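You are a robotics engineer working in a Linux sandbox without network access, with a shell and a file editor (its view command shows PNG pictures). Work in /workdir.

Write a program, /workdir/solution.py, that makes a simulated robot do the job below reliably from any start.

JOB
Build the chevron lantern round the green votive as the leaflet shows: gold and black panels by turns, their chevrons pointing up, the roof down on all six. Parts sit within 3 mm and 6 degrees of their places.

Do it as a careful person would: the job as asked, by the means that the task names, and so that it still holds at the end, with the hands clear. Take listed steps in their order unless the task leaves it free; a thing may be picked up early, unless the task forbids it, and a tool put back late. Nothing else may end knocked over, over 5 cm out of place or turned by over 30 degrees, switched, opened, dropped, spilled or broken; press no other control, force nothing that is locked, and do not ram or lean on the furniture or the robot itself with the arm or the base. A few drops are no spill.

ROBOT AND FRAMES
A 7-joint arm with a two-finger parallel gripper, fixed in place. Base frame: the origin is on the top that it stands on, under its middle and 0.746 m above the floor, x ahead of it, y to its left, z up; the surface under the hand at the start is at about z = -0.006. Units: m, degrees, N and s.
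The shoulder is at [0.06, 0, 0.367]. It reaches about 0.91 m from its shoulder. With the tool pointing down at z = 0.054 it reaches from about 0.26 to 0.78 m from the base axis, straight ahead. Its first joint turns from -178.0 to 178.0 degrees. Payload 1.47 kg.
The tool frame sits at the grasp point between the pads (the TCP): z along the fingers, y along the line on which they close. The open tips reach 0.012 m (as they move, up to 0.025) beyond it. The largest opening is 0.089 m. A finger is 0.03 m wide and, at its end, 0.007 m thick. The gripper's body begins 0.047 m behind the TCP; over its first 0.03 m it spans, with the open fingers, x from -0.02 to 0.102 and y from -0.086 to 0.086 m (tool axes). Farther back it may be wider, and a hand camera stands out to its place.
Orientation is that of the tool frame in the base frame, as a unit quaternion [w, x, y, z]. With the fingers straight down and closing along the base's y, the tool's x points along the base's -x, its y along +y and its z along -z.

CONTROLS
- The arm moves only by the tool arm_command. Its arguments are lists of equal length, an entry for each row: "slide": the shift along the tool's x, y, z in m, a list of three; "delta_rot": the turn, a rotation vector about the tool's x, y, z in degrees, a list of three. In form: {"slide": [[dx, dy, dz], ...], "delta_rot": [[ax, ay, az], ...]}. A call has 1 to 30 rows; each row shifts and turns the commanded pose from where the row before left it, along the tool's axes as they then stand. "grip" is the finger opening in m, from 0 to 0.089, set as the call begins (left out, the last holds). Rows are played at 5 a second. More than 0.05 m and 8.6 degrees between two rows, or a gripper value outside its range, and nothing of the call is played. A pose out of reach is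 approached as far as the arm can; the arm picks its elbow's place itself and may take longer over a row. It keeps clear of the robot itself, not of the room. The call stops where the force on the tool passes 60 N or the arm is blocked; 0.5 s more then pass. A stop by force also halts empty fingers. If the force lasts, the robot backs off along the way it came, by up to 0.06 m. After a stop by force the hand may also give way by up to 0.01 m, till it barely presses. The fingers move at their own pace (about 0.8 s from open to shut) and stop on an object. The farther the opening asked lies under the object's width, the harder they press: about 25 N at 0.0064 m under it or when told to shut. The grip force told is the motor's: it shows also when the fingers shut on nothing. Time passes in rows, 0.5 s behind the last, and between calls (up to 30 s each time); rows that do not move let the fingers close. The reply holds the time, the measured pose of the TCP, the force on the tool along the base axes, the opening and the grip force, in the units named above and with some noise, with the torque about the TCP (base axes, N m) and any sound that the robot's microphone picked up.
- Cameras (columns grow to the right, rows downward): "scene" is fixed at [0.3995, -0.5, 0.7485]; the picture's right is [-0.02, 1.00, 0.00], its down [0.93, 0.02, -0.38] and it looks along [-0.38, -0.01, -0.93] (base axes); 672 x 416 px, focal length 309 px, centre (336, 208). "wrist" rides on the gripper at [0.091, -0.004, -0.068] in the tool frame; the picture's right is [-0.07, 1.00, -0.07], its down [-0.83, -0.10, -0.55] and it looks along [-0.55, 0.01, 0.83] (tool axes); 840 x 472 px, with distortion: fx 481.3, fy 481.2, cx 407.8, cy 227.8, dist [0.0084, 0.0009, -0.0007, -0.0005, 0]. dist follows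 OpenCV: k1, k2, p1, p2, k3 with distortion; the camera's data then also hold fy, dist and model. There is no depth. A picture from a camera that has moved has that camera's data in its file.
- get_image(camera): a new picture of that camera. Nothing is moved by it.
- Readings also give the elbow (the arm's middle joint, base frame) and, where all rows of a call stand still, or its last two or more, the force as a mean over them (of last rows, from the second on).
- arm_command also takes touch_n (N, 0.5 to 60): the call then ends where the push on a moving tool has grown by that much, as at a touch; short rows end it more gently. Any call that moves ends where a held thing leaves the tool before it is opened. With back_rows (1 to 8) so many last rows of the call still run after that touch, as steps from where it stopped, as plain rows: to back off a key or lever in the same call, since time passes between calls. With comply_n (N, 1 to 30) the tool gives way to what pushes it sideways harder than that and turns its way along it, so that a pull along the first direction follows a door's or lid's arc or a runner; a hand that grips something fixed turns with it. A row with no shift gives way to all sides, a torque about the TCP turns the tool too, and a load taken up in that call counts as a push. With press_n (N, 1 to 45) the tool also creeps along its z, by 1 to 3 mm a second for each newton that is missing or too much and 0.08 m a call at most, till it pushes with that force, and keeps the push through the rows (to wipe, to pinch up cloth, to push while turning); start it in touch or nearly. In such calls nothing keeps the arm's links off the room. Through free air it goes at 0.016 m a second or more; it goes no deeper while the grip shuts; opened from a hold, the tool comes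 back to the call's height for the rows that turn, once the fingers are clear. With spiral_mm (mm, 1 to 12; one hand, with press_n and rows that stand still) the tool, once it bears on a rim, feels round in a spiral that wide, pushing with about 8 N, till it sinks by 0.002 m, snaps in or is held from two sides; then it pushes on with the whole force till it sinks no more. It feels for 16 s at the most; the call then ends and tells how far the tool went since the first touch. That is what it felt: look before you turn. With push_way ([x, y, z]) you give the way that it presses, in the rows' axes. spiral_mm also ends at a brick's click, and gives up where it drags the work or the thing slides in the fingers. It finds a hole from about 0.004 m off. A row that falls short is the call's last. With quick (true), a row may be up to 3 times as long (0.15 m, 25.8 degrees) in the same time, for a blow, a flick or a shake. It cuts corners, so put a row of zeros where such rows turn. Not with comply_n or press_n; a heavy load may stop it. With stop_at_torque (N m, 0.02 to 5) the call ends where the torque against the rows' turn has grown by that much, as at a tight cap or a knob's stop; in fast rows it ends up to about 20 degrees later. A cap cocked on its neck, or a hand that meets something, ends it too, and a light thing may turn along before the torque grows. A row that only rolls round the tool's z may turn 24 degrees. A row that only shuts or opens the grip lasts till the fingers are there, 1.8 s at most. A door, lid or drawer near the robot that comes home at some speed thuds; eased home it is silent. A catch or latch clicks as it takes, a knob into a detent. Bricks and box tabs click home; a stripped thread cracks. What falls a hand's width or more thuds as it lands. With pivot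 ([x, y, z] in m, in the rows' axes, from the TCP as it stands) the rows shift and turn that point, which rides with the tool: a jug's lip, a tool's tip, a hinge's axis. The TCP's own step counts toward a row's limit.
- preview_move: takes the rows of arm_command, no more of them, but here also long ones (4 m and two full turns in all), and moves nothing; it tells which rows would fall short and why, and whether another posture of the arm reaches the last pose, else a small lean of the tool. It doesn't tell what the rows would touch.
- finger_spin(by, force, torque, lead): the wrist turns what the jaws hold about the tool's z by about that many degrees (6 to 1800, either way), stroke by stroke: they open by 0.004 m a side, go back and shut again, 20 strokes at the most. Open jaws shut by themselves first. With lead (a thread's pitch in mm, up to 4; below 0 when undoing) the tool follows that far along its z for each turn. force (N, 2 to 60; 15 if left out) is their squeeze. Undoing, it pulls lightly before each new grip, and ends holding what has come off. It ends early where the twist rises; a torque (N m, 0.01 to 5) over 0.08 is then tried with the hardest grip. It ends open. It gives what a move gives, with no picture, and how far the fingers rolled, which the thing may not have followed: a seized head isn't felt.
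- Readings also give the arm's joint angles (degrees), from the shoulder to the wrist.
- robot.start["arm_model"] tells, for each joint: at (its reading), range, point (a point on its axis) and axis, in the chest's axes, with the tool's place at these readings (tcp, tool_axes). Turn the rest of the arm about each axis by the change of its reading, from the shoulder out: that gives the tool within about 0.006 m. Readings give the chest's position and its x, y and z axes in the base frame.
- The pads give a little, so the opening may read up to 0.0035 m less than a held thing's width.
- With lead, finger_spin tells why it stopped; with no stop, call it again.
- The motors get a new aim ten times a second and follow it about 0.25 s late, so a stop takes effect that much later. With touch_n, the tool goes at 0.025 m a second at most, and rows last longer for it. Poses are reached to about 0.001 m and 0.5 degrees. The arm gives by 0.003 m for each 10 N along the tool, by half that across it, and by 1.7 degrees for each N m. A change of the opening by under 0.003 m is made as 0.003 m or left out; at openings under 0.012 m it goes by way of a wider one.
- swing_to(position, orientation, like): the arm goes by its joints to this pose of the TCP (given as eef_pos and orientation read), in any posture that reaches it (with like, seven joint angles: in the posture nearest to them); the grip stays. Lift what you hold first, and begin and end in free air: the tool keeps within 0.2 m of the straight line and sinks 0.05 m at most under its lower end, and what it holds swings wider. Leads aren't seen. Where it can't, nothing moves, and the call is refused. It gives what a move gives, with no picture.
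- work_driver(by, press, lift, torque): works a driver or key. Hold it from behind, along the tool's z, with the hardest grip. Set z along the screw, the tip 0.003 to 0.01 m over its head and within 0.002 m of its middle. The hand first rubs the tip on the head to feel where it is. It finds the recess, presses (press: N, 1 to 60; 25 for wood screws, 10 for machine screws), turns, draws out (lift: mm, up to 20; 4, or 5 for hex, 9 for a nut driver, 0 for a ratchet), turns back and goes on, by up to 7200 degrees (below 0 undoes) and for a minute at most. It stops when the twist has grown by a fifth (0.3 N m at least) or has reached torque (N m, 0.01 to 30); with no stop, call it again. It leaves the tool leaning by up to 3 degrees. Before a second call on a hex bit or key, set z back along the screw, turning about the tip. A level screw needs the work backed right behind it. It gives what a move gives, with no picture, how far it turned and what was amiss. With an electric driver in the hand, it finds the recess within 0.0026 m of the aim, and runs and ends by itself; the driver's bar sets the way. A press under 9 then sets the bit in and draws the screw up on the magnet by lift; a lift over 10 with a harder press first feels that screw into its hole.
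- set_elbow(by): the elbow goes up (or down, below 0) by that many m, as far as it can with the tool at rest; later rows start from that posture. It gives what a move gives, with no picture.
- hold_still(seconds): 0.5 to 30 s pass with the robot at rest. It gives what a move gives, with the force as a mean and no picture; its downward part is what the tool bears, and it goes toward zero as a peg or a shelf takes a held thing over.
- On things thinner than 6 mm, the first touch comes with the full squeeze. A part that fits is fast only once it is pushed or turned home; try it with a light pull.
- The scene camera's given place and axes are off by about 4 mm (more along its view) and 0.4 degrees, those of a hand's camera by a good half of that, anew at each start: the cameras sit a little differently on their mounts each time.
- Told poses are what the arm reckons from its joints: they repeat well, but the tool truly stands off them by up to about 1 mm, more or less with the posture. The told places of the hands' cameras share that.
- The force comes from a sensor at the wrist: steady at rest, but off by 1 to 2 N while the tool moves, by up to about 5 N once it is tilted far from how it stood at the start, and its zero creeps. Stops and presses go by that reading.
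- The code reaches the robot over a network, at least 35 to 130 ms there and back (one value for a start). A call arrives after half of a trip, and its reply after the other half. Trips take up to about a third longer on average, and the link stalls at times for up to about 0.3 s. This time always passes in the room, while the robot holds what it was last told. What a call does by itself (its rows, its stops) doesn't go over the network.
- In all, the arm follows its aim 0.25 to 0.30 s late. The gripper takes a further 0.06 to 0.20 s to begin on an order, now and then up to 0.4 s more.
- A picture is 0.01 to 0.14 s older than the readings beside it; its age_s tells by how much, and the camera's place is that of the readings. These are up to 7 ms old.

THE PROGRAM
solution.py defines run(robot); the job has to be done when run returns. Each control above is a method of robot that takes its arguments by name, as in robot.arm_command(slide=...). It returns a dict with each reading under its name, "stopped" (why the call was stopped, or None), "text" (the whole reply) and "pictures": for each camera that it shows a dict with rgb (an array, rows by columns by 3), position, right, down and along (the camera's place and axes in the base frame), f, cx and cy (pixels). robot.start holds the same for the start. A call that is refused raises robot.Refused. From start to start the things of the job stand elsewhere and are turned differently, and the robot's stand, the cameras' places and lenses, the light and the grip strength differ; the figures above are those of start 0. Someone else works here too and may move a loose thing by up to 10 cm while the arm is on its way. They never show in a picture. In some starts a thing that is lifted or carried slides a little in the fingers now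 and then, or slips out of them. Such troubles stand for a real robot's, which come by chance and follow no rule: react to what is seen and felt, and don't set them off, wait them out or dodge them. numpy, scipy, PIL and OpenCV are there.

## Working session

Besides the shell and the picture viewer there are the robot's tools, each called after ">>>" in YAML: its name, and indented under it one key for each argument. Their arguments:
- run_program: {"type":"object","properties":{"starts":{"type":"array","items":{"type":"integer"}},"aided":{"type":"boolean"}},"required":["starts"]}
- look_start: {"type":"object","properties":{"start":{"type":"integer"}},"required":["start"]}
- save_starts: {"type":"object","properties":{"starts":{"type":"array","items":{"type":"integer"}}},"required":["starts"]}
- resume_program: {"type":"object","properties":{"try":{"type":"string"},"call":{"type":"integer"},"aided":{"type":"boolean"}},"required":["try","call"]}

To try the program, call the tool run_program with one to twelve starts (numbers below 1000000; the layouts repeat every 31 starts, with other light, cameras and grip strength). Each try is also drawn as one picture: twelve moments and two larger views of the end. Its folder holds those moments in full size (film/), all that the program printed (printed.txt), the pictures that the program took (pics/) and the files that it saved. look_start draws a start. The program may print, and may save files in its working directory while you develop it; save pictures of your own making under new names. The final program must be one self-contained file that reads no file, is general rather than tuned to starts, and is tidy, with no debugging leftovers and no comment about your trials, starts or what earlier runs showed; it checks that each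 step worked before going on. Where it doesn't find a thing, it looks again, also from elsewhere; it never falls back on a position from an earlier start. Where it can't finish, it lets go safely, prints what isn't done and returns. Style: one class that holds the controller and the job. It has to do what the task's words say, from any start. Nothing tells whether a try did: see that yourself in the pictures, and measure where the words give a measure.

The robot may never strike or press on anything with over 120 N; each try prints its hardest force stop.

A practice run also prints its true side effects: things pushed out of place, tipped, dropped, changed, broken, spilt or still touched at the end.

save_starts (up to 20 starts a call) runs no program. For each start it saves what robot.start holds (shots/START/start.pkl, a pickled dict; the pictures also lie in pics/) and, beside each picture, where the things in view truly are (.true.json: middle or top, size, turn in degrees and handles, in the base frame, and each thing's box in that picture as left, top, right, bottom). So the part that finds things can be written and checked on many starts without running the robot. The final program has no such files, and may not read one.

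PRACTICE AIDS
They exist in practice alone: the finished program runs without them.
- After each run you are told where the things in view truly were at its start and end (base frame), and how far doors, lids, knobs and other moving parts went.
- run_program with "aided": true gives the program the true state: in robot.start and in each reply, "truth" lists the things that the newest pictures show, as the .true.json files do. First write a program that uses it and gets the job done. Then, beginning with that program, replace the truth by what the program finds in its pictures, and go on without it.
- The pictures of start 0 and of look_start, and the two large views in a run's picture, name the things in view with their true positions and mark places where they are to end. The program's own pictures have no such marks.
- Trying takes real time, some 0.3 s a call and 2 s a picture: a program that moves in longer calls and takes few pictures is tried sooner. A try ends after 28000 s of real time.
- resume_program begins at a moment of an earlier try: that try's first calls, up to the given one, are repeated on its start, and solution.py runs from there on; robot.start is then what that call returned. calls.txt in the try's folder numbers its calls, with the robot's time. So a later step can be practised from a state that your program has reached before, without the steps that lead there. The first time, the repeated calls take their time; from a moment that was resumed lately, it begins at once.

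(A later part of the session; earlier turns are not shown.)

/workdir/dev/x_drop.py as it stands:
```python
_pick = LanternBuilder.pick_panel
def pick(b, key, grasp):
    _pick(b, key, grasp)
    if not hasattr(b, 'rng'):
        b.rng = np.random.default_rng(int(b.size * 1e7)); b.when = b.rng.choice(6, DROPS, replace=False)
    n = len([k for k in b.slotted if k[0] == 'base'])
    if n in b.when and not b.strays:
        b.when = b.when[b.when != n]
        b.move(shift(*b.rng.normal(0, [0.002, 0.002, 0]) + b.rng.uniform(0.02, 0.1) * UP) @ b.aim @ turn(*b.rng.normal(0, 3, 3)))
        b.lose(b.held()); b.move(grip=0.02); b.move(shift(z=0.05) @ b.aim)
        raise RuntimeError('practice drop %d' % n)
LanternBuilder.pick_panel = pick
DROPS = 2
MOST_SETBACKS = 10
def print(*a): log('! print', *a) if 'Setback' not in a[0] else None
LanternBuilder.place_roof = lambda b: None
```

```bash
cd /workdir && wc -l src/*.py dev/x_drop.py dev/dbg.py && cat mk.sh && cat src/a_geo.py src/b_model.py
```

```text
  112 src/a_geo.py
  130 src/b_model.py
  169 src/c_vis.py
  109 src/d_find.py
   86 src/e_seek.py
  926 src/f_ctl.py
   16 dev/x_drop.py
   34 dev/dbg.py
 1582 total
#!/bin/bash
cd /workdir
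if [ "$1" = final ]; then cat src/[a-z]_*.py | grep -v '#DBG' > solution.py; else cat src/[a-z]_*.py dev/dbg.py $1 > solution.py; fi
python3 -c "import solution"
"""Builds the chevron lantern: votive, three gold panels, three black panels, roof.

Parts are proposed by colour and then located by fitting wire models to the edges in the
hand camera's pictures. Poses are 4 x 4 matrices in the base frame; lengths are in m.
"""
from contextlib import suppress
from functools import lru_cache
from itertools import product
from types import SimpleNamespace

import cv2
import numpy as np
from scipy.optimize import least_squares
from scipy.spatial import ConvexHull
from scipy.spatial.transform import Rotation

# Dimensions of the kit at size 1; its actual size is measured.
BASE_FOOT, BASE_TOP, BASE_H = 0.062, 0.058, 0.021
SLOT_AT, SLOT_LENGTH, SLOT_MOUTH, SLOT_FLOOR = 0.047, 0.0491, 0.0062, 0.006
SEAT_R, SEAT_FLOOR = 0.0306, 0.009
PANEL_W, PANEL_T, PANEL_H = 0.048, 0.0028, 0.110
WINDOW_W, WINDOW_SILL, WINDOW_HEAD = 0.040, 0.021, 0.094
CHEVRON_APEX, CHEVRON_PITCH, CHEVRON_BAR, CHEVRON_SLOPE = 0.0374, 0.0138, 0.0049, 0.70
HOLDER_W, HOLDER_H, HOLDER_FLOOR = 0.1498, 0.0216, 0.006
HOLDER_SLOTS = list(product((-0.04, 0.04), (-0.055, 0.0, 0.055)))
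VOTIVE_R, VOTIVE_BORE, VOTIVE_H = 0.0278, 0.0251, 0.0634
ROOF_RIM, ROOF_EAVE, ROOF_NECK, ROOF_H = 0.060, 0.014, 0.040, 0.062
CHIMNEY, FLUE, GROOVE_DEPTH = 0.018, 0.013, 0.011

UP = np.array([0.0, 0.0, 1.0])
FREELY = [0.003, 0.003, 0.003, 4, 4, 4, 0]  # the spread of a fit in all six directions


# ---------------------------------------------------------------- geometry

def unit(v):
    return v / (np.linalg.norm(v, axis=-1, keepdims=True) + 1e-12)


def wrap(angle, period=360.0):
    return (angle + period / 2) % period - period / 2


def heading(v):
    return np.degrees(np.arctan2(v[1], v[0]))


def shift(x=0.0, y=0.0, z=0.0):
    pose = np.eye(4)
    pose[:3, 3] = x, y, z
    return pose


def turn(x=0.0, y=0.0, z=0.0):
    """Pose of a rotation vector in degrees."""
    pose = np.eye(4)
    pose[:3, :3] = cv2.Rodrigues(np.radians([x, y, z]))[0]
    return pose


def nudge(step):
    return shift(*step[:3]) @ turn(*step[3:6])


def about(point, rotation):
    return shift(*point) @ rotation @ shift(*-np.asarray(point))


def difference(a, b):
    """The step (shift, rotation vector) in a's axes that leads from pose a to pose b."""
    d = np.linalg.inv(a) @ b
    return np.r_[d[:3, 3], Rotation.from_matrix(d[:3, :3]).as_rotvec(degrees=True)]


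def apply(pose, points):
    return np.asarray(points) @ pose[:3, :3].T + pose[:3, 3]


def tilt_of(pose):
    return np.degrees(np.arccos(np.clip(pose[2, 2], -1, 1)))


def righting(v):
    """The rotation vector that turns a direction straight up."""
    return unit(np.cross(v, UP)) * np.degrees(np.arccos(np.clip(v[2], -1, 1)))


def ring(radius, z, n=24):
    a = np.arange(n) * 2 * np.pi / n
    return np.c_[radius * np.cos(a), radius * np.sin(a), np.full(n, z)]


def hexagon(apothem, z):
    return ring(apothem / np.cos(np.pi / 6), z, 6)


def rectangle(length, width, z):
    return np.array([[-1, -1, 0], [1, -1, 0], [1, 1, 0], [-1, 1, 0]]) * [length / 2, width / 2, 0] + z * UP


def loop(points):
    return list(zip(points, np.roll(points, -1, axis=0)))


def prism(lower, upper):
    return loop(lower) + loop(upper) + list(zip(lower, upper))


def slot_pose(i):
    return turn(z=60.0 * i) @ shift(y=SLOT_AT)


# ---------------------------------------------------------------- wire models

def wire_model(edge_groups, solids, period=360.0, enough=0.5, probes=(), contour=lambda eye: []):
    """The shape of a thing.

    edge_groups: (weight, edges); solids: convex point sets; period: the turn after which it looks
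    the same; enough: the support that confirms it; probes: (colour, points); contour: the
    (weight, edge) pairs that depend on the eye's place.
    """
    edges = np.array([edge for _, group in edge_groups for edge in group])
    return SimpleNamespace(
        edges=edges, weights=np.array([weight for weight, group in edge_groups for _ in group]),
        dots=np.vstack([np.linspace(a, b, int(np.linalg.norm(b - a) / 0.005) + 2) for a, b in edges]),
        corners=np.vstack(solids), solids=[np.unique(ConvexHull(s).equations.round(7), axis=0) for s in solids],
        period=period, enough=enough, probes=probes, contour=contour)


def base_model():
    foot, top = hexagon(BASE_FOOT, 0), hexagon(BASE_TOP, BASE_H)
    slots = [loop(apply(slot_pose(i), rectangle(SLOT_LENGTH, SLOT_MOUTH, BASE_H))) for i in range(6)]
    return wire_model(
        [(1.0, loop(top)), (1.0, [e for s in slots for e in s[1::2]]),
         (0.3, [e for s in slots for e in s[::2]]), (0.3, loop(ring(SEAT_R, BASE_H)))],
        [np.r_[foot, top]], 60.0, 0.7,
        [("metal", np.r_[ring(0.015, BASE_H, 6), ring(0.038, BASE_H, 14)]), ("table", ring(0.092, 0.005))])


def roof_model():
    rim, eave = hexagon(ROOF_RIM, 0), hexagon(ROOF_RIM, ROOF_EAVE)
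    neck, top = hexagon(CHIMNEY, ROOF_NECK), hexagon(CHIMNEY, ROOF_H)
    return wire_model(
        [(1.0, loop(eave) + loop(top) + loop(hexagon(FLUE, ROOF_H))),
         (0.7, loop(neck) + list(zip(eave, neck))), (0.2, loop(rim) + list(zip(neck, top)))],
        [np.r_[rim, eave, neck], np.r_[neck, top]], 60.0, 0.66,
        [("metal", np.r_[ring(0.025, 0.038, 8), ring(0.045, 0.024, 14)]), ("table", ring(0.092, 0.01))])


def votive_model():
    def flanks(eye):
        half = np.degrees(np.arccos(min(1.0, VOTIVE_R / np.hypot(*eye[:2]))))
        return [(1.0, apply(turn(z=heading(eye) + a), [foot[0], top[0]])) for a in (half, -half)]

    foot, top = ring(VOTIVE_R, 0, 36), ring(VOTIVE_R, VOTIVE_H, 36)
    return wire_model(
        [(1.0, loop(top)), (0.5, loop(ring(VOTIVE_BORE, VOTIVE_H, 36))), (0.5, loop(foot))],
        [np.r_[foot, top]], 0.0, 0.5,
        [("wax", ring(0.01, VOTIVE_H - 0.002, 6)), ("glass", np.r_[ring(0.022, 0.008, 10), ring(0.026, 0.03, 10)]),
         ("table", ring(0.07, 0.03))], flanks)


def holder_model():
    foot, top = rectangle(HOLDER_W, HOLDER_W, 0), rectangle(HOLDER_W, HOLDER_W, HOLDER_H)
    return wire_model(
        [(1.0, loop(top)), (0.3, loop(foot) + list(zip(foot, top)))], [np.r_[foot, top]], 90.0, 0.6,
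        [("wood", np.r_[ring(0.025, HOLDER_H, 8), ring(0.05, HOLDER_H, 16), ring(0.066, HOLDER_H)]),
         ("table", ring(0.125, 0.005))])


def fretwork():
    """The edges of a panel's chevrons, window and outline in its middle plane, and the sides on which they are open."""
    half, rim = WINDOW_W / 2, PANEL_W / 2
    bars = [(CHEVRON_APEX + i * CHEVRON_PITCH + side * CHEVRON_BAR / 2, side) for i, side in product(range(5), (-1, 1))]
    lines = [((0, z), (half, z - CHEVRON_SLOPE * half), (CHEVRON_SLOPE * side, side)) for z, side in bars]
    lines += [((0, WINDOW_SILL), (half, WINDOW_SILL), (0, 1)), ((0.3 * half, WINDOW_HEAD), (half, WINDOW_HEAD), (0, -1)),
              ((0, 0), (rim, 0), (0, -1)), ((0, PANEL_H), (rim, PANEL_H), (0, 1)), ((rim, 0), (rim, PANEL_H), (1, 0))]
    lines = np.array([[(mirror * x, 0, z) for x, z in line] for line, mirror in product(lines, (1, -1))])
    return lines[:, :2], unit(lines[:, 2])


def panel_model(fretted):
    def silhouette(eye):
        """An edge counts less where its cut face shows beside it."""
        slant = ((eye - edges[:, 0]) * sides).sum(axis=1) / (abs(eye[1]) + 1e-9)
        offsets = np.sign(slant * eye[1])[:, None, None] * [0, PANEL_T / 2, 0]
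        return list(zip(np.interp(slant, (0, 0.3), (1.0, 0.15)), edges - offsets)) if fretted else []

    (edges, sides), foot, top = fretwork(), rectangle(PANEL_W, PANEL_T, 0), rectangle(PANEL_W, PANEL_T, PANEL_H)
    return wire_model([(0.0 if fretted else 1.0, prism(foot, top))], [np.r_[foot, top]], 180.0, 0.4, contour=silhouette)


@lru_cache
def finger_model(gap, margin=0.0):
    def section(width, thickness, z):
        return rectangle(width + 2 * margin, thickness + 2 * margin, z + margin) + [0, (gap + thickness) / 2, 0]

    pad = np.r_[section(0.030, 0.008, tip_reach(gap)), section(0.032, 0.013, tip_reach(gap) - 0.04)]
    link = np.r_[pad[4:], section(0.038, 0.041, -0.047)]
    parts = [part * [1, side, 1] for part in (pad, link) for side in (1, -1)]
    return wire_model([(1.0, prism(part[:4], part[4:])) for part in parts], parts)


@lru_cache
def hand_model(gap):
    """The gripper's knuckles, its camera and the wrist, as boxes (x from, x to, width, z from, z to)."""
    boxes = [(-0.025, 0.025, max(0.115, gap + 0.085), -0.047, -0.13), (0, 0.102, 0.1, -0.047, -0.12),
             (0, 0.125, 0.1, -0.077, -0.12), (-0.048, 0.048, 0.096, -0.077, -0.28)]
    boxes = [np.vstack([rectangle(b - a, width, z) + [(a + b) / 2, 0, 0] for z in zs]) for a, b, width, *zs in boxes]
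    return wire_model([(1.0, prism(box[:4], box[4:])) for box in boxes], boxes)


def tip_reach(gap):
    """How far the finger tips stand beyond the TCP; they swing on links."""
    return np.sqrt(0.055 ** 2 - (gap / 2 - 0.0093) ** 2) - 0.0302


def body(model, pose, size=1.0, name=None):
    return SimpleNamespace(model=model, pose=pose, size=size, name=name, support=0.0, seen=0.0)


def corners(thing):
    return apply(thing.pose, thing.model.corners * thing.size)


def middle(thing):
    return corners(thing).mean(axis=0)


def clearance(a, b):
    """About the distance between two bodies; below zero where they overlap."""
    def outside(one, other):
        dots = apply(np.linalg.inv(one.pose) @ other.pose, other.model.dots * other.size)
        return min((planes[:, :3] @ dots.T + planes[:, 3:] * one.size).max(axis=0).min() for planes in one.model.solids)

    return min(outside(a, b), outside(b, a))


BASE, ROOF, VOTIVE, HOLDER = base_model(), roof_model(), votive_model(), holder_model()
PANEL, FRETTED = panel_model(False), panel_model(True)
```

```bash
cd /workdir && sed -n 1,520p src/f_ctl.py
```

```text
# ---------------------------------------------------------------- controller and job

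MODELS = {"base": BASE, "votive": VOTIVE, "holder": HOLDER, "roof": ROOF}
SLOTS = {"gold": [("base", i) for i in (0, 2, 4)], "black": [("base", i) for i in (1, 3, 5)],
         "holder": [("holder", i) for i in range(6)]}
LOAD_SPREAD = {"votive": [0.0003, 0.0003, 0.003, 0.3, 0.3, 0, 0], "roof": [0.002, 0.002, 0.003, 2, 2, 3, 0]}
ROW_GRAIN = np.array([1e-4] * 3 + [0.1] * 3)  # resolution of a row of arm_command
FELL_SHORT = "out of reach, approached as far as the arm can"
EASY_JOINTS = np.array([[-170, -90, -40, 37, -120, -85, -170], [170, 110, 40, 176, 120, 170, 170]])
LOOKOUT_Z = 0.34  # above the leaflets
CLEAR_H = 0.165  # above the tallest part of the kit, with room for a load that slides
SWING_H = 0.21  # with room for the sag of a swing
MOST_SETBACKS = 20
NEAREST = 0.25  # from the robot's axis, for a hand near the table
KIT_RANGE = 0.27  # from the base; lookouts stay this near, away from the walls
BASE_REACH = 0.64  # from the shoulder; up to here the arm serves all of the base's slots


def hand_pose(position, facing, lean=0.0):
    """Fingers down with the camera looking toward facing; lean tips the fingers the other way."""
    return shift(*position) @ turn(z=facing) @ turn(y=180.0 + lean)


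def tips_at(site, lean, gap):
    """The hand's pose, leaning from a site's z axis, with the leading corners of its finger tips at the site."""
    return site @ turn(y=lean) @ shift(np.sign(lean) * 0.015, 0, -tip_reach(gap))


class LanternBuilder:
    def __init__(self, robot):
        self.robot = robot
        start = robot.start
        model, chest = start["arm_model"], shift(*start["chest position"])
        chest[:3, :3] = np.transpose(start["chest axes"])
        self.joint_points = apply(chest, model["point"])
        self.joint_axes = unit(model["axis"] @ chest[:3, :3].T)
        self.joint_zero = np.array(model["at"])
        self.tool_zero = chest @ shift(*model["tcp"])
        self.tool_zero[:3, :3] = Rotation.from_matrix(chest[:3, :3] @ np.transpose(model["tool_axes"])).as_matrix()
        self.shoulder = self.joint_points[0] * [1, 1, 0]
        self.load = None  # the held body, in the tool's axes
        self.read(start)
        self.tool[:3, :3] = self.tool_zero[:3, :3]
        self.aim, self.adrift = self.tool.copy(), False  # the commanded pose; whether it is only estimated
        self.camera_on_tool = np.linalg.inv(self.tool) @ make_view(start["pictures"]["wrist"]).told
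        self.mount = np.eye(4)
        self.table_z, self.size = -0.005, None
        self.parts = {}  # name: body
        self.slotted = {}  # (part, slot): panel in that part's axes, named by its colour
        self.strays = []  # panels in no slot
        self.seated = False  # whether the votive stands in the base
        self.ground = None  # map of the table where nothing unknown stands
        self.tried = []  # the hand's poses on fallen panels so far
        self.setbacks = 0

    # -- reach

    def forward(self, joints):
        """Tool pose, joint points and joint axes at the given joint angles."""
        pose, points, axes = np.eye(4), [], []
        for point, axis, angle in zip(self.joint_points, self.joint_axes, joints - self.joint_zero):
            points.append(apply(pose, point))
            axes.append(pose[:3, :3] @ axis)
            pose = pose @ about(point, turn(*axis * angle))
        return pose @ self.tool_zero, np.array(points), np.array(axes)

    def bearing(self, pose):
        return heading(pose[:3, 3] - self.shoulder)

    def radius(self, pose):
        return np.linalg.norm((pose[:3, 3] - self.shoulder)[:2])

    def polar(self, radius, bearing, z):
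        return apply(turn(z=bearing), [radius, 0, z]) + self.shoulder

    def twist(self, pose):
        """The hand's turn from the middle of the wrist's range, where the camera faces the robot."""
        return wrap(heading(pose[:3, 1]) + 90 - self.bearing(pose))

    def posture(self, pose):
        """The elbow-up joint angles for a tool pose, or None where it is out of easy reach."""
        joints = np.array([self.bearing(pose), 15, 0, 105, 0, 55, -self.twist(pose)])
        ease = np.array([1, 1, 0.2, 1, 0.4, 1, 1])
        for _ in range(40):
            now, points, axes = self.forward(joints)
            miss = (difference(now, pose).reshape(2, 3) @ now[:3, :3].T * [[1], [np.radians(0.3)]]).ravel()
            if np.linalg.norm(miss) < 5e-4:
                return joints
            slope = np.r_[np.cross(axes, now[:3, 3] - points).T, 0.3 * axes.T] * ease
            step = ease * np.degrees(slope.T @ np.linalg.solve(slope @ slope.T + 1e-5 * np.eye(6), miss))
            joints = np.clip(joints + step * min(1.0, 20 / np.abs(step).max()), *EASY_JOINTS)
        return None

    def reaches(self, *poses):
        return all(self.posture(pose) is not None for pose in poses)

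    def has_room(self, pose, gap, obstacles, target=()):
        """Whether the hand keeps clear of table, obstacles and target; the fingers may just touch down."""
        hand, fingers = body(hand_model(round(gap, 4)), pose), body(finger_model(round(gap, 4)), shift(z=0.003) @ pose)
        return self.is_clear(fingers, obstacles, 0.001) and self.is_clear(hand, [*obstacles, *target], 0.005)

    def is_clear(self, thing, others, margin):
        return corners(thing)[:, 2].min() > self.table_z + margin and all(clearance(thing, o) > margin for o in others)

    def over_known_ground(self, thing):
        """Whether the low parts of a body are where nothing unknown stands on the table."""
        points = apply(thing.pose, thing.model.dots * thing.size)
        cells = np.clip(np.round(points[points[:, 2] < 0.2, :2] * 100).astype(int) + 120, 0, 240)
        return np.sum(~self.ground[cells[:, 0], cells[:, 1]]) <= 0.01 * len(points)

    def keel(self, pose):
        """The point under the fingers or their load that is as low as any part of them or the hand."""
        points = apply(pose, np.r_[rectangle(0.03, 0.03, 0.025), corners(self.load) if self.load else [[0, 0, 0.025]]])
        return np.r_[points[:, :2].mean(axis=0), min(points[:, 2].min(), apply(pose, hand_model(0.089).corners)[:, 2].min())]

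    def eased(self, pose):
        """The pose, tipped away from or toward the robot as little as brings it into reach."""
        axis = apply(turn(z=self.bearing(pose)), [0, np.sign(0.45 - self.radius(pose)), 0])
        tipped = (about(self.keel(pose), turn(*axis * angle)) @ pose for angle in range(0, 40, 3))
        return next((p for p in tipped if self.reaches(p)), pose)

    def way_to(self, pose, height):
        """Poses that lead round the shoulder to above a pose, with the hand and its load over a height."""
        def raised(p):
            return self.eased(shift(z=max(0.0, self.table_z + height - self.keel(p)[2])) @ p)

        ends = raised(self.aim), raised(pose)
        begin, end = (np.array([self.radius(p), self.bearing(p), p[2, 3], self.bearing(p) + self.twist(p)]) for p in ends)
        roll = end[3] - begin[3]
        tip = difference(ends[0], turn(z=-roll) @ ends[1])[3:]
        way = []
        for t in np.linspace(0, 1, int(max(*np.abs(end - begin) / [0.07, 9, 1, 25], np.linalg.norm(tip) / 15)) + 2):
            between = turn(z=roll * t) @ ends[0] @ turn(*tip * t)
            between[:3, 3] = self.polar(*(begin + (end - begin) * t)[:3])
            way.append(raised(between))
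        return way

    def may_pass(self, way, gap, obstacles, target=()):
        """Whether the hand has room at some low poses, also among things that are no part of the kit."""
        return all(tilt_of(pose) > 118 and abs(self.twist(pose)) < 155 and np.hypot(*pose[:2, 3]) > NEAREST
                   and self.over_known_ground(body(hand_model(round(gap, 4)), pose))
                   and self.has_room(pose, gap, obstacles, target) for pose in way)

    def may_carry(self, way):
        """Whether the arm can take its load along a low way, without a leap of its joints."""
        others, loads = self.scenery(), [body(self.load.model, pose @ self.load.pose, self.size) for pose in way]
        return (all(self.over_known_ground(load) and self.is_clear(load, others, 0.01) for load in loads)
                and self.may_pass(way, self.gap + 0.02, others) and self.reaches(*way)
                and np.abs(np.diff([self.joints, *map(self.posture, way)], axis=0)).max() < 40)

    # -- motion

    def read(self, reply):
        """Takes in a reply's readings; tells why the call ended early, if it did."""
        self.tool = shift(*reply["eef_pos"])
        self.tool[:3, :3] = Rotation.from_quat(np.roll(reply["orientation"], -1)).as_matrix()
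        self.joints, self.gap = np.array(reply["joint angles"]), reply["finger_gap"]
        self.reply, self.force = reply, np.array(reply["force"])  #DBG
        if 'sound' in reply: log('! sound t%.0f' % reply['time'], reply.get('sound'))  #DBG
        if self.load and self.gap < 0.6 * self.load.gap:
            log('! lost', self.reply['time'], self.tool[:3, 3], reply["stopped"])  #DBG
            self.aim, self.adrift = self.tool, True
            self.lose(self.held())
            raise RuntimeError("a part slipped out of the fingers")
        return reply["stopped"] or reply.get(FELL_SHORT)

    def swing(self, pose, joints):
        """Goes to a pose by the joints, which also makes the commanded pose exactly known."""
        quaternion = np.roll(Rotation.from_matrix(pose[:3, :3]).as_quat(), 1)
        try:
            reply = self.robot.swing_to(position=pose[:3, 3].tolist(), orientation=quaternion.tolist(), like=joints.tolist())
        except self.robot.Refused:
            return False
        self.adrift = bool(self.read(reply))
        self.aim = self.tool if self.adrift else pose
        return not self.adrift

    def play(self, poses, speed, spin, rest, **options):
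        """Moves in straight lines through the poses; tells why it stopped short, if it did."""
        path, stopped = [self.aim], None
        for pose in poses:
            begin, step = path[-1], difference(path[-1], pose)
            count = int(max(np.linalg.norm(step[:3]) / speed, np.linalg.norm(step[3:]) / spin) * 5) + 1
            path += [begin @ nudge(step * (i + 1) / count) for i in range(count)]
        path = path[1:] + [path[-1]] * rest
        while path and not stopped:
            rows, passed = [], []
            for pose in path[:30]:
                row = np.round(difference(self.aim, pose) / ROW_GRAIN) * ROW_GRAIN
                rows.append(row.round(4).tolist())
                passed += [self.aim @ nudge(row * t) for t in np.linspace(0, 1, 21)]
                self.aim = passed[-1]
            del path[:30]
            stopped = self.read(self.robot.arm_command(
                slide=[r[:3] for r in rows], delta_rot=[r[3:] for r in rows], **options))
            if stopped:
                self.aim = min(passed, key=lambda p: np.linalg.norm((p - self.tool) * [0.05, 0.05, 0.05, 1]))
                self.adrift = True
        return stopped

    def move(self, *poses, speed=0.2, spin=40.0, rest=2, **options):
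        stopped = self.play(poses, speed, spin, rest, **options)
        if stopped:
            raise RuntimeError(f"the arm stopped: {stopped}")

    def feel(self, *poses, speed=0.006, force=3.0, **options):
        """Moves slowly till something is touched; tells whether it was."""
        return bool(self.play(poses, speed, 5.0, 1, touch_n=force, **options))

    def rise(self, height, speed=0.08):
        self.move(self.eased(shift(z=height) @ self.aim), speed=speed)
        if self.adrift:
            self.swing(self.aim, self.joints)

    def travel(self, pose, **options):
        """Up, round the shoulder and down to a pose; straight there if it is close by."""
        step = difference(self.aim, pose)
        if np.linalg.norm((pose - self.aim)[:2, 3]) < 0.008 and np.linalg.norm(step[3:]) < 8:
            return self.move(pose, **options)
        self.move(*self.way_to(pose, CLEAR_H), pose, **options)

    def swing_over(self, pose):
        """Gets above a pose by the joints, so that a leaning hand does not wind up the wrist.

        A panel that is held only by its edges stays as low as there is room.
        """
        lower = (self.way_to(pose, h) for h in (0.04, 0.07, 0.11, 0.15) if self.load and self.load.model is FRETTED)
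        way = next(filter(self.may_carry, lower), None) or self.way_to(pose, SWING_H)
        log('  swing over at %.2f' % (self.keel(way[0])[2] - self.table_z), len(way))  #DBG
        self.play(way[:1], 0.1, 40, 0)
        for stop in filter(self.reaches, way):
            self.swing(stop, self.posture(stop))

    def clasp(self, thing, width):
        """Shuts the fingers on a body, and checks that they hold something of its width."""
        self.move(grip=0.0)
        log('clasp gap %.4f want %.4f' % (self.gap, width), self.force, mm(difference(self.aim, self.tool)), self.joints)  #DBG
        if not 0.9 * width - 0.001 < self.gap < 1.2 * width + 0.001:
            raise RuntimeError("the fingers missed a part")
        self.load = body(thing.model, np.linalg.inv(self.tool) @ thing.pose, self.size, thing.name)
        self.load.gap, self.load.source = self.gap, self.aim

    def release(self):
        self.load = None
        self.move(grip=min(self.gap + 0.012, 0.089))
        self.rise(0.07)

    def held(self):
        return body(self.load.model, self.tool @ self.load.pose, self.size, self.load.name)

    def carrying(self, pose):
        """The hand's pose that puts the load at a pose."""
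        return pose @ np.linalg.inv(self.load.pose)

    def lose(self, thing):
        """Notes where a part was last, to look for it from there."""
        self.load = None
        if thing.name in MODELS:
            self.parts[thing.name] = thing
        else:
            self.strays.append(thing)

    def set_down(self, pose):
        """Lowers the load till it rests, with the hand at about the given pose, and lets go."""
        self.swing_over(pose)
        self.travel(shift(z=0.04) @ pose)
        self.feel(shift(z=-0.01) @ pose, speed=0.012)
        self.lose(self.held())
        self.release()

    # -- seeing

    def look(self):
        """A picture from the hand camera, whose pose also tells the tool's to more digits."""
        view = make_view(self.robot.get_image(camera="wrist")["pictures"]["wrist"], self.mount)
        self.tool = view.told @ np.linalg.inv(self.camera_on_tool)
        view.hiding = [body(finger_model(self.gap, 0.002), self.tool)]
        log('  look t%.0f' % self.reply['time'], 'aim err', mm(difference(self.aim, self.tool)), self.joints)  #DBG
        if self.load:
            if self.load.model is not PANEL:
                self.see_load(view)
            view.hiding.append(self.held())
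        return view

    def look_round(self, place, twists=(-120, 0, 120)):
        """Slanting pictures of a place from several sides."""
        views = []
        for twist in sorted(twists, reverse=bool(self.twist(self.aim) > 0)):
            facing = self.bearing(shift(*place)) + 180 + twist
            spot = shift(*place + apply(turn(z=facing), [-0.07, 0, 0]))
            position = self.polar(np.clip(self.radius(spot), 0.3, 0.66), self.bearing(spot), 0.29)
            self.travel(self.eased(hand_pose(position, facing)), grip=0.089)
            views.append(self.look())
        return views

    def see_load(self, view):
        """Measures how a part that shows its face sits in the fingers, where it may have slid or turned."""
        pose, grip = self.held().pose, self.load.pose
        if self.load.model is FRETTED:
            if abs(unit(middle(self.held()) - view.pose[:3, 3]) @ pose[:3, 1]) < 0.5:
                return
            turned = [self.tool @ about(tip_reach(self.gap) * UP, turn(y=a)) @ grip for a in range(-48, 49, 6)]
        else:
            turned = [pose @ turn(z=wrap(a, 60)) for a in np.arange(0, self.load.model.period or 1, 6)]
        guesses = [shift(z=-drop) @ guess for drop in np.arange(0, 0.016, 0.005) for guess in turned]
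        spread = LOAD_SPREAD.get(self.load.name, FREELY)
        thing = best_fit([view], self.load, guesses, spread, reaches=(14, 9, 6, 4))
        thing = fit([view], thing, spread)
        log('  load', show(thing), mm(difference(pose, thing.pose)))  #DBG
        if thing.support > (0.7 if thing.model is FRETTED else 0.5) and thing.seen > 0.15:
            self.load.pose = np.linalg.inv(self.tool) @ thing.pose

    def scenery(self, *without):
        """Every known body but the named parts and the panels named as (part, slot)."""
        things = dict(self.parts)
        for key, panel in self.slotted.items():
            things[key] = body(PANEL, self.parts[key[0]].pose @ panel.pose, self.size)
        return [thing for key, thing in things.items() if key not in without] + [s for s in self.strays if s.support]

    def lookout(self, pose):
        """The hand's pose for a look at a place from high above and a little aside."""
        radius = np.clip(self.radius(pose) - 0.045, 0.33, 0.62)
        lean = np.clip(26 + np.degrees(np.arctan2(self.radius(pose) - radius - 0.045, 0.43)), 0, 42)
        bearing = self.bearing(pose) + np.degrees(np.copysign(0.08, self.bearing(self.aim) - self.bearing(pose)) / radius)
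        position = self.polar(radius, bearing, LOOKOUT_Z)
        if "base" in self.parts:
            astray = (position - self.parts["base"].pose[:3, 3]) * [1, 1, 0]
            position -= unit(astray) * max(0.0, np.linalg.norm(astray) - KIT_RANGE)
        return hand_pose(position, bearing + 180, lean)

    def candidates(self, view, name):
        """What looks like the named part in a picture, apart from the other known parts."""
        found = detect(view, MODELS[name], self.table_z, self.size, count=4)
        log('  cand', name, [(t.pose[:2, 3].round(3).tolist(), round(float(t.score), 2), round(float(t.support), 2)) for t in found])  #DBG
        taken = [part.pose[:2, 3] for key, part in self.parts.items() if key != name]
        return [t for t in found if t.score > 0.2 and (
            t.support > 0.8 or all(np.linalg.norm(t.pose[:2, 3] - p) > 0.05 for p in taken))]

    def overviews(self, name):
        """Pictures in which to search for a part: where it was, from the scene camera, and all round."""
        if name in self.parts:
            self.travel(self.lookout(self.parts[name].pose))
            yield self.look()
        else:
            yield make_view(self.robot.start["pictures"]["scene"])
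        perch = self.lookout(self.parts["base"].pose) if "base" in self.parts else self.aim
        self.travel(perch)
        yield self.look()
        yield make_view(self.robot.get_image(camera="scene")["pictures"]["scene"])
        place = self.polar(min(self.radius(perch), 0.52), self.bearing(perch), LOOKOUT_Z)
        for twist in (140, 70, 0, -70, -140):
            self.travel(hand_pose(place, self.bearing(perch) + 180 + twist))
            yield self.look()

    def leads(self, name):
        """Places where a part may be: likely ones as they are seen, doubtful ones last."""
        doubtful = []
        for view in self.overviews(name):
            found = self.candidates(view, name)
            yield from (t for t in found if t.score > 0.4)
            doubtful += found
        yield from sorted(doubtful, key=lambda t: -t.score)[:6]

    def search(self, name):
        """Finds a part on the table, confirming it with a look from above."""
        tried = []
        for lead in self.leads(name):
            if sum(np.linalg.norm(lead.pose[:3, 3] - p) < 0.04 for p in tried) > 1:
                continue
            tried.append(lead.pose[:3, 3])
            self.travel(self.lookout(lead.pose))
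            view = self.look()
            for thing in self.candidates(view, name):
                agreed = lead.score > 0.4 and np.linalg.norm((thing.pose - lead.pose)[:3, 3]) < 0.015
                if (thing.score > 0.4 or agreed) and thing.support > MODELS[name].enough:
                    log('found', name, show(thing))  #DBG
                    self.note(name, thing)
                    return view
        raise RuntimeError(f"the {name} was not found")

    def note(self, name, thing):
        self.parts[name], thing.name = thing, name
        if name == "base" and self.seated:
            self.note("votive", body(VOTIVE, thing.pose @ shift(z=SEAT_FLOOR * self.size), self.size))

    def refit(self, views, name):
        """Refines the pose of a part; False where the pictures show that it is not in its known place."""
        known = body(MODELS[name], self.parts[name].pose, self.size)
        spread, others = np.array([0.004, 0.004, 0.0005, 0, 0, 3 if known.model.period else 0, 0]), self.scenery(name)
        near, far = fit(views, known, spread / 12, others), fit(views, known, spread, others, (14, 10, 6, 4, 2.5, 2))
        thing = near if near.support > far.support - 0.03 else far
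        log('  refit', name, show(thing), 'moved', mm(difference(known.pose, thing.pose)))  #DBG
        if near.seen > 0.08 and thing.support > known.model.enough:
            self.note(name, thing)
        return near.seen <= 0.08 or thing.support > known.model.enough

    def hover(self, name, plan, **options):
        """Goes to the pose that plan() gives for a part, and sees that the part is still there."""
        for _ in range(4):
            self.travel(plan(), **options)
            view = self.look()
            if self.refit([view], name):
                return view
            log('! not there', name)  #DBG
            self.search(name)
        raise RuntimeError(f"the {name} cannot be located")

    def seat(self, key):
        """The pose of an upright panel in a slot, given as (part, slot)."""
        name, slot = key
        if name == "holder":
            return self.parts[name].pose @ shift(*np.multiply([*HOLDER_SLOTS[slot], HOLDER_FLOOR], self.size))
        return self.parts[name].pose @ turn(z=60.0 * slot) @ shift(0, SLOT_AT * self.size, SLOT_FLOOR * self.size)

    def see_panel(self, views, key):
        """The best fit of a panel in a slot, where it may lean either way."""
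        upright = body(PANEL, self.seat(key), self.size)
        leaning = [upright.pose @ about(0.007 * UP, turn(x=lean)) for lean in np.linspace(-5.2, 5.2, 17)]
        panel = best_fit(views, upright, leaning, [0.001, 0.0003, 0.0004, 0.5, 0.1, 0.4, 0], self.scenery(key), (5, 3, 2))
        log('   panel', *key, 'sup %.2f seen %.2f' % (panel.support, panel.seen), mm(difference(upright.pose, panel.pose)))  #DBG
        return panel

    def note_panel(self, key, pose, colour):
        self.slotted[key] = body(PANEL, np.linalg.inv(self.parts[key[0]].pose) @ pose, self.size, colour)

    # -- preparation

    def unfold(self):
        """Lifts the hand and brings the arm into its elbow-up posture."""
        bearing = self.bearing(self.aim)
        for radius in (0.42, 0.5, 0.36):
            pose = hand_pose(self.polar(radius, bearing, LOOKOUT_Z + 0.05), bearing + 180)
            self.play([shift(*(pose - self.aim)[:3, 3] * part) @ self.aim for part in (UP, 1)], 0.2, 40, 0)
            if self.swing(pose, self.posture(pose)):
                return
        self.travel(pose)

    def calibrate(self):
        """Measures the kit's size, the table's height and the camera's mount from views of the base."""
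        self.search("base")
        base, views = self.parts["base"], []
        bearing, radius = self.bearing(base.pose), min(self.radius(base.pose), 0.66)
        for height, twist, lean in ((0.26, 0, 15), (0.18, -100, 0), (0.18, 100, 0), (0.175, 0, 0)):
            self.travel(self.eased(hand_pose(self.polar(radius, bearing, self.table_z + height), bearing + 180 + twist, lean)))
            views.append(self.look())
        sizes, spread = base.size * np.array([0.96, 1, 1.04]), [0.005, 0.005, 0.005, 0, 0, 3, 0.04]
        base, mount = reconcile(views, [fit([v], align(v, BASE, base.pose[:3, 3], sizes), spread) for v in views])
        for view in views:
            view.pose = view.pose @ mount
        log('reconciled', show(base), mm(difference(np.eye(4), mount)))  #DBG
        base = fit(views, base, spread, (), (7, 5, 4, 2.5, 2, 2), [0.003] * 3 + [0.3] * 3)
        log('calib', show(base), mm(difference(np.eye(4), mount @ base.mount)))  #DBG
        if base.support < 0.8:
            raise RuntimeError("the base cannot be measured")
        self.mount, self.size, self.table_z = mount @ base.mount, base.size, base.pose[2, 3]
        self.note("base", base)

    def survey_holder(self):
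        """Sees which way the holder's slots run and which panel stands in which."""
        views = [self.search("holder")]
        holder, keys = self.parts["holder"], [("holder", i) for i in range(6)]
        for twists in ((), (-120, 0, 120)):
            views += self.look_round(middle(holder), twists)
            layouts = []
            for holder.pose in (holder.pose, holder.pose @ turn(z=90)):
                layouts.append((holder.pose, [self.see_panel(views, key) for key in keys]))
            holder.pose, panels = max(layouts, key=lambda layout: sum(p.support for p in layout[1]))
            yellow = np.mean([[yellowness(v, p, [q for q in panels if q is not p]) for p in panels] for v in views], axis=0)
            log('yellow', np.round(yellow, 2))  #DBG
            if np.diff(np.sort(yellow))[2] > 0.2 and min(p.support for p in panels) > PANEL.enough:
                for key, panel, gold in zip(keys, panels, yellow > np.median(yellow)):
                    self.note_panel(key, panel.pose, "gold" if gold else "black")
                return
        raise RuntimeError("three gold and three black panels are not seen in the holder")

    # -- votive

    def take(self, name, grasp, width, opening):
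        """Picks up the votive or the roof, seeing to the last that it is where it was."""
        self.hover(name, lambda: shift(z=0.045) @ grasp(), grip=opening)
        if self.feel(grasp(), speed=0.025) or not self.refit([self.look()], name):
            raise RuntimeError(f"the {name} is not between the fingers")
        self.clasp(self.parts[name], width)
        del self.parts[name]
        self.rise(0.02)

    def votive_grasp(self):
        votive = self.parts["votive"]
        for twist, lean in product((0, 35, -35, 70, -70), (0, 8, -8, 16, -16, 24, 32)):
            waist = votive.pose[:3, 3] + (VOTIVE_H * self.size - 0.024) * UP
            hand = hand_pose(waist, self.bearing(votive.pose) + 180 + twist, lean) @ shift(z=-0.008)
            if self.has_room(hand, 0.08, self.scenery("votive"), [votive]) and self.reaches(hand, shift(z=0.045) @ hand):
                return hand
        raise RuntimeError("the votive is out of reach")

    def draw_base_near(self):
        """Slides a base at the edge of the arm's reach a little closer, by the votive in its seat."""
        base = self.parts["base"]
        for distance in np.arange(min(self.radius(base.pose) - BASE_REACH, 0.035), 0.005, -0.005):
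            pull = apply(turn(z=self.bearing(base.pose)), [-distance, 0, 0])
            if clearance(body(BASE, shift(*pull) @ base.pose, self.size), self.parts["holder"]) > 0.01:
                lifted = shift(z=0.002) @ self.aim
                self.move(lifted, shift(*pull + 0.002 * unit(pull)) @ lifted, shift(*pull) @ lifted,
                          shift(*pull) @ self.aim, speed=0.015)
                base.pose = shift(*pull) @ base.pose
                log('pulled', distance, self.force)  #DBG
                return

    def place_votive(self):
        if not self.seated:
            self.search("votive")
            self.take("votive", self.votive_grasp, 2 * VOTIVE_R * self.size, 0.08)
            self.seat_votive()
        view = self.hover("base", lambda: self.lookout(self.parts["base"].pose))
        votive = fit([view], self.parts["votive"], [0.002, 0.002, 0.001, 0, 0, 0, 0])
        log('seated votive', show(votive), mm(difference(self.parts["votive"].pose, votive.pose)))  #DBG
        if votive.support < 0.4:
            self.seated = False
            raise RuntimeError("the votive is not seen in its seat")
```

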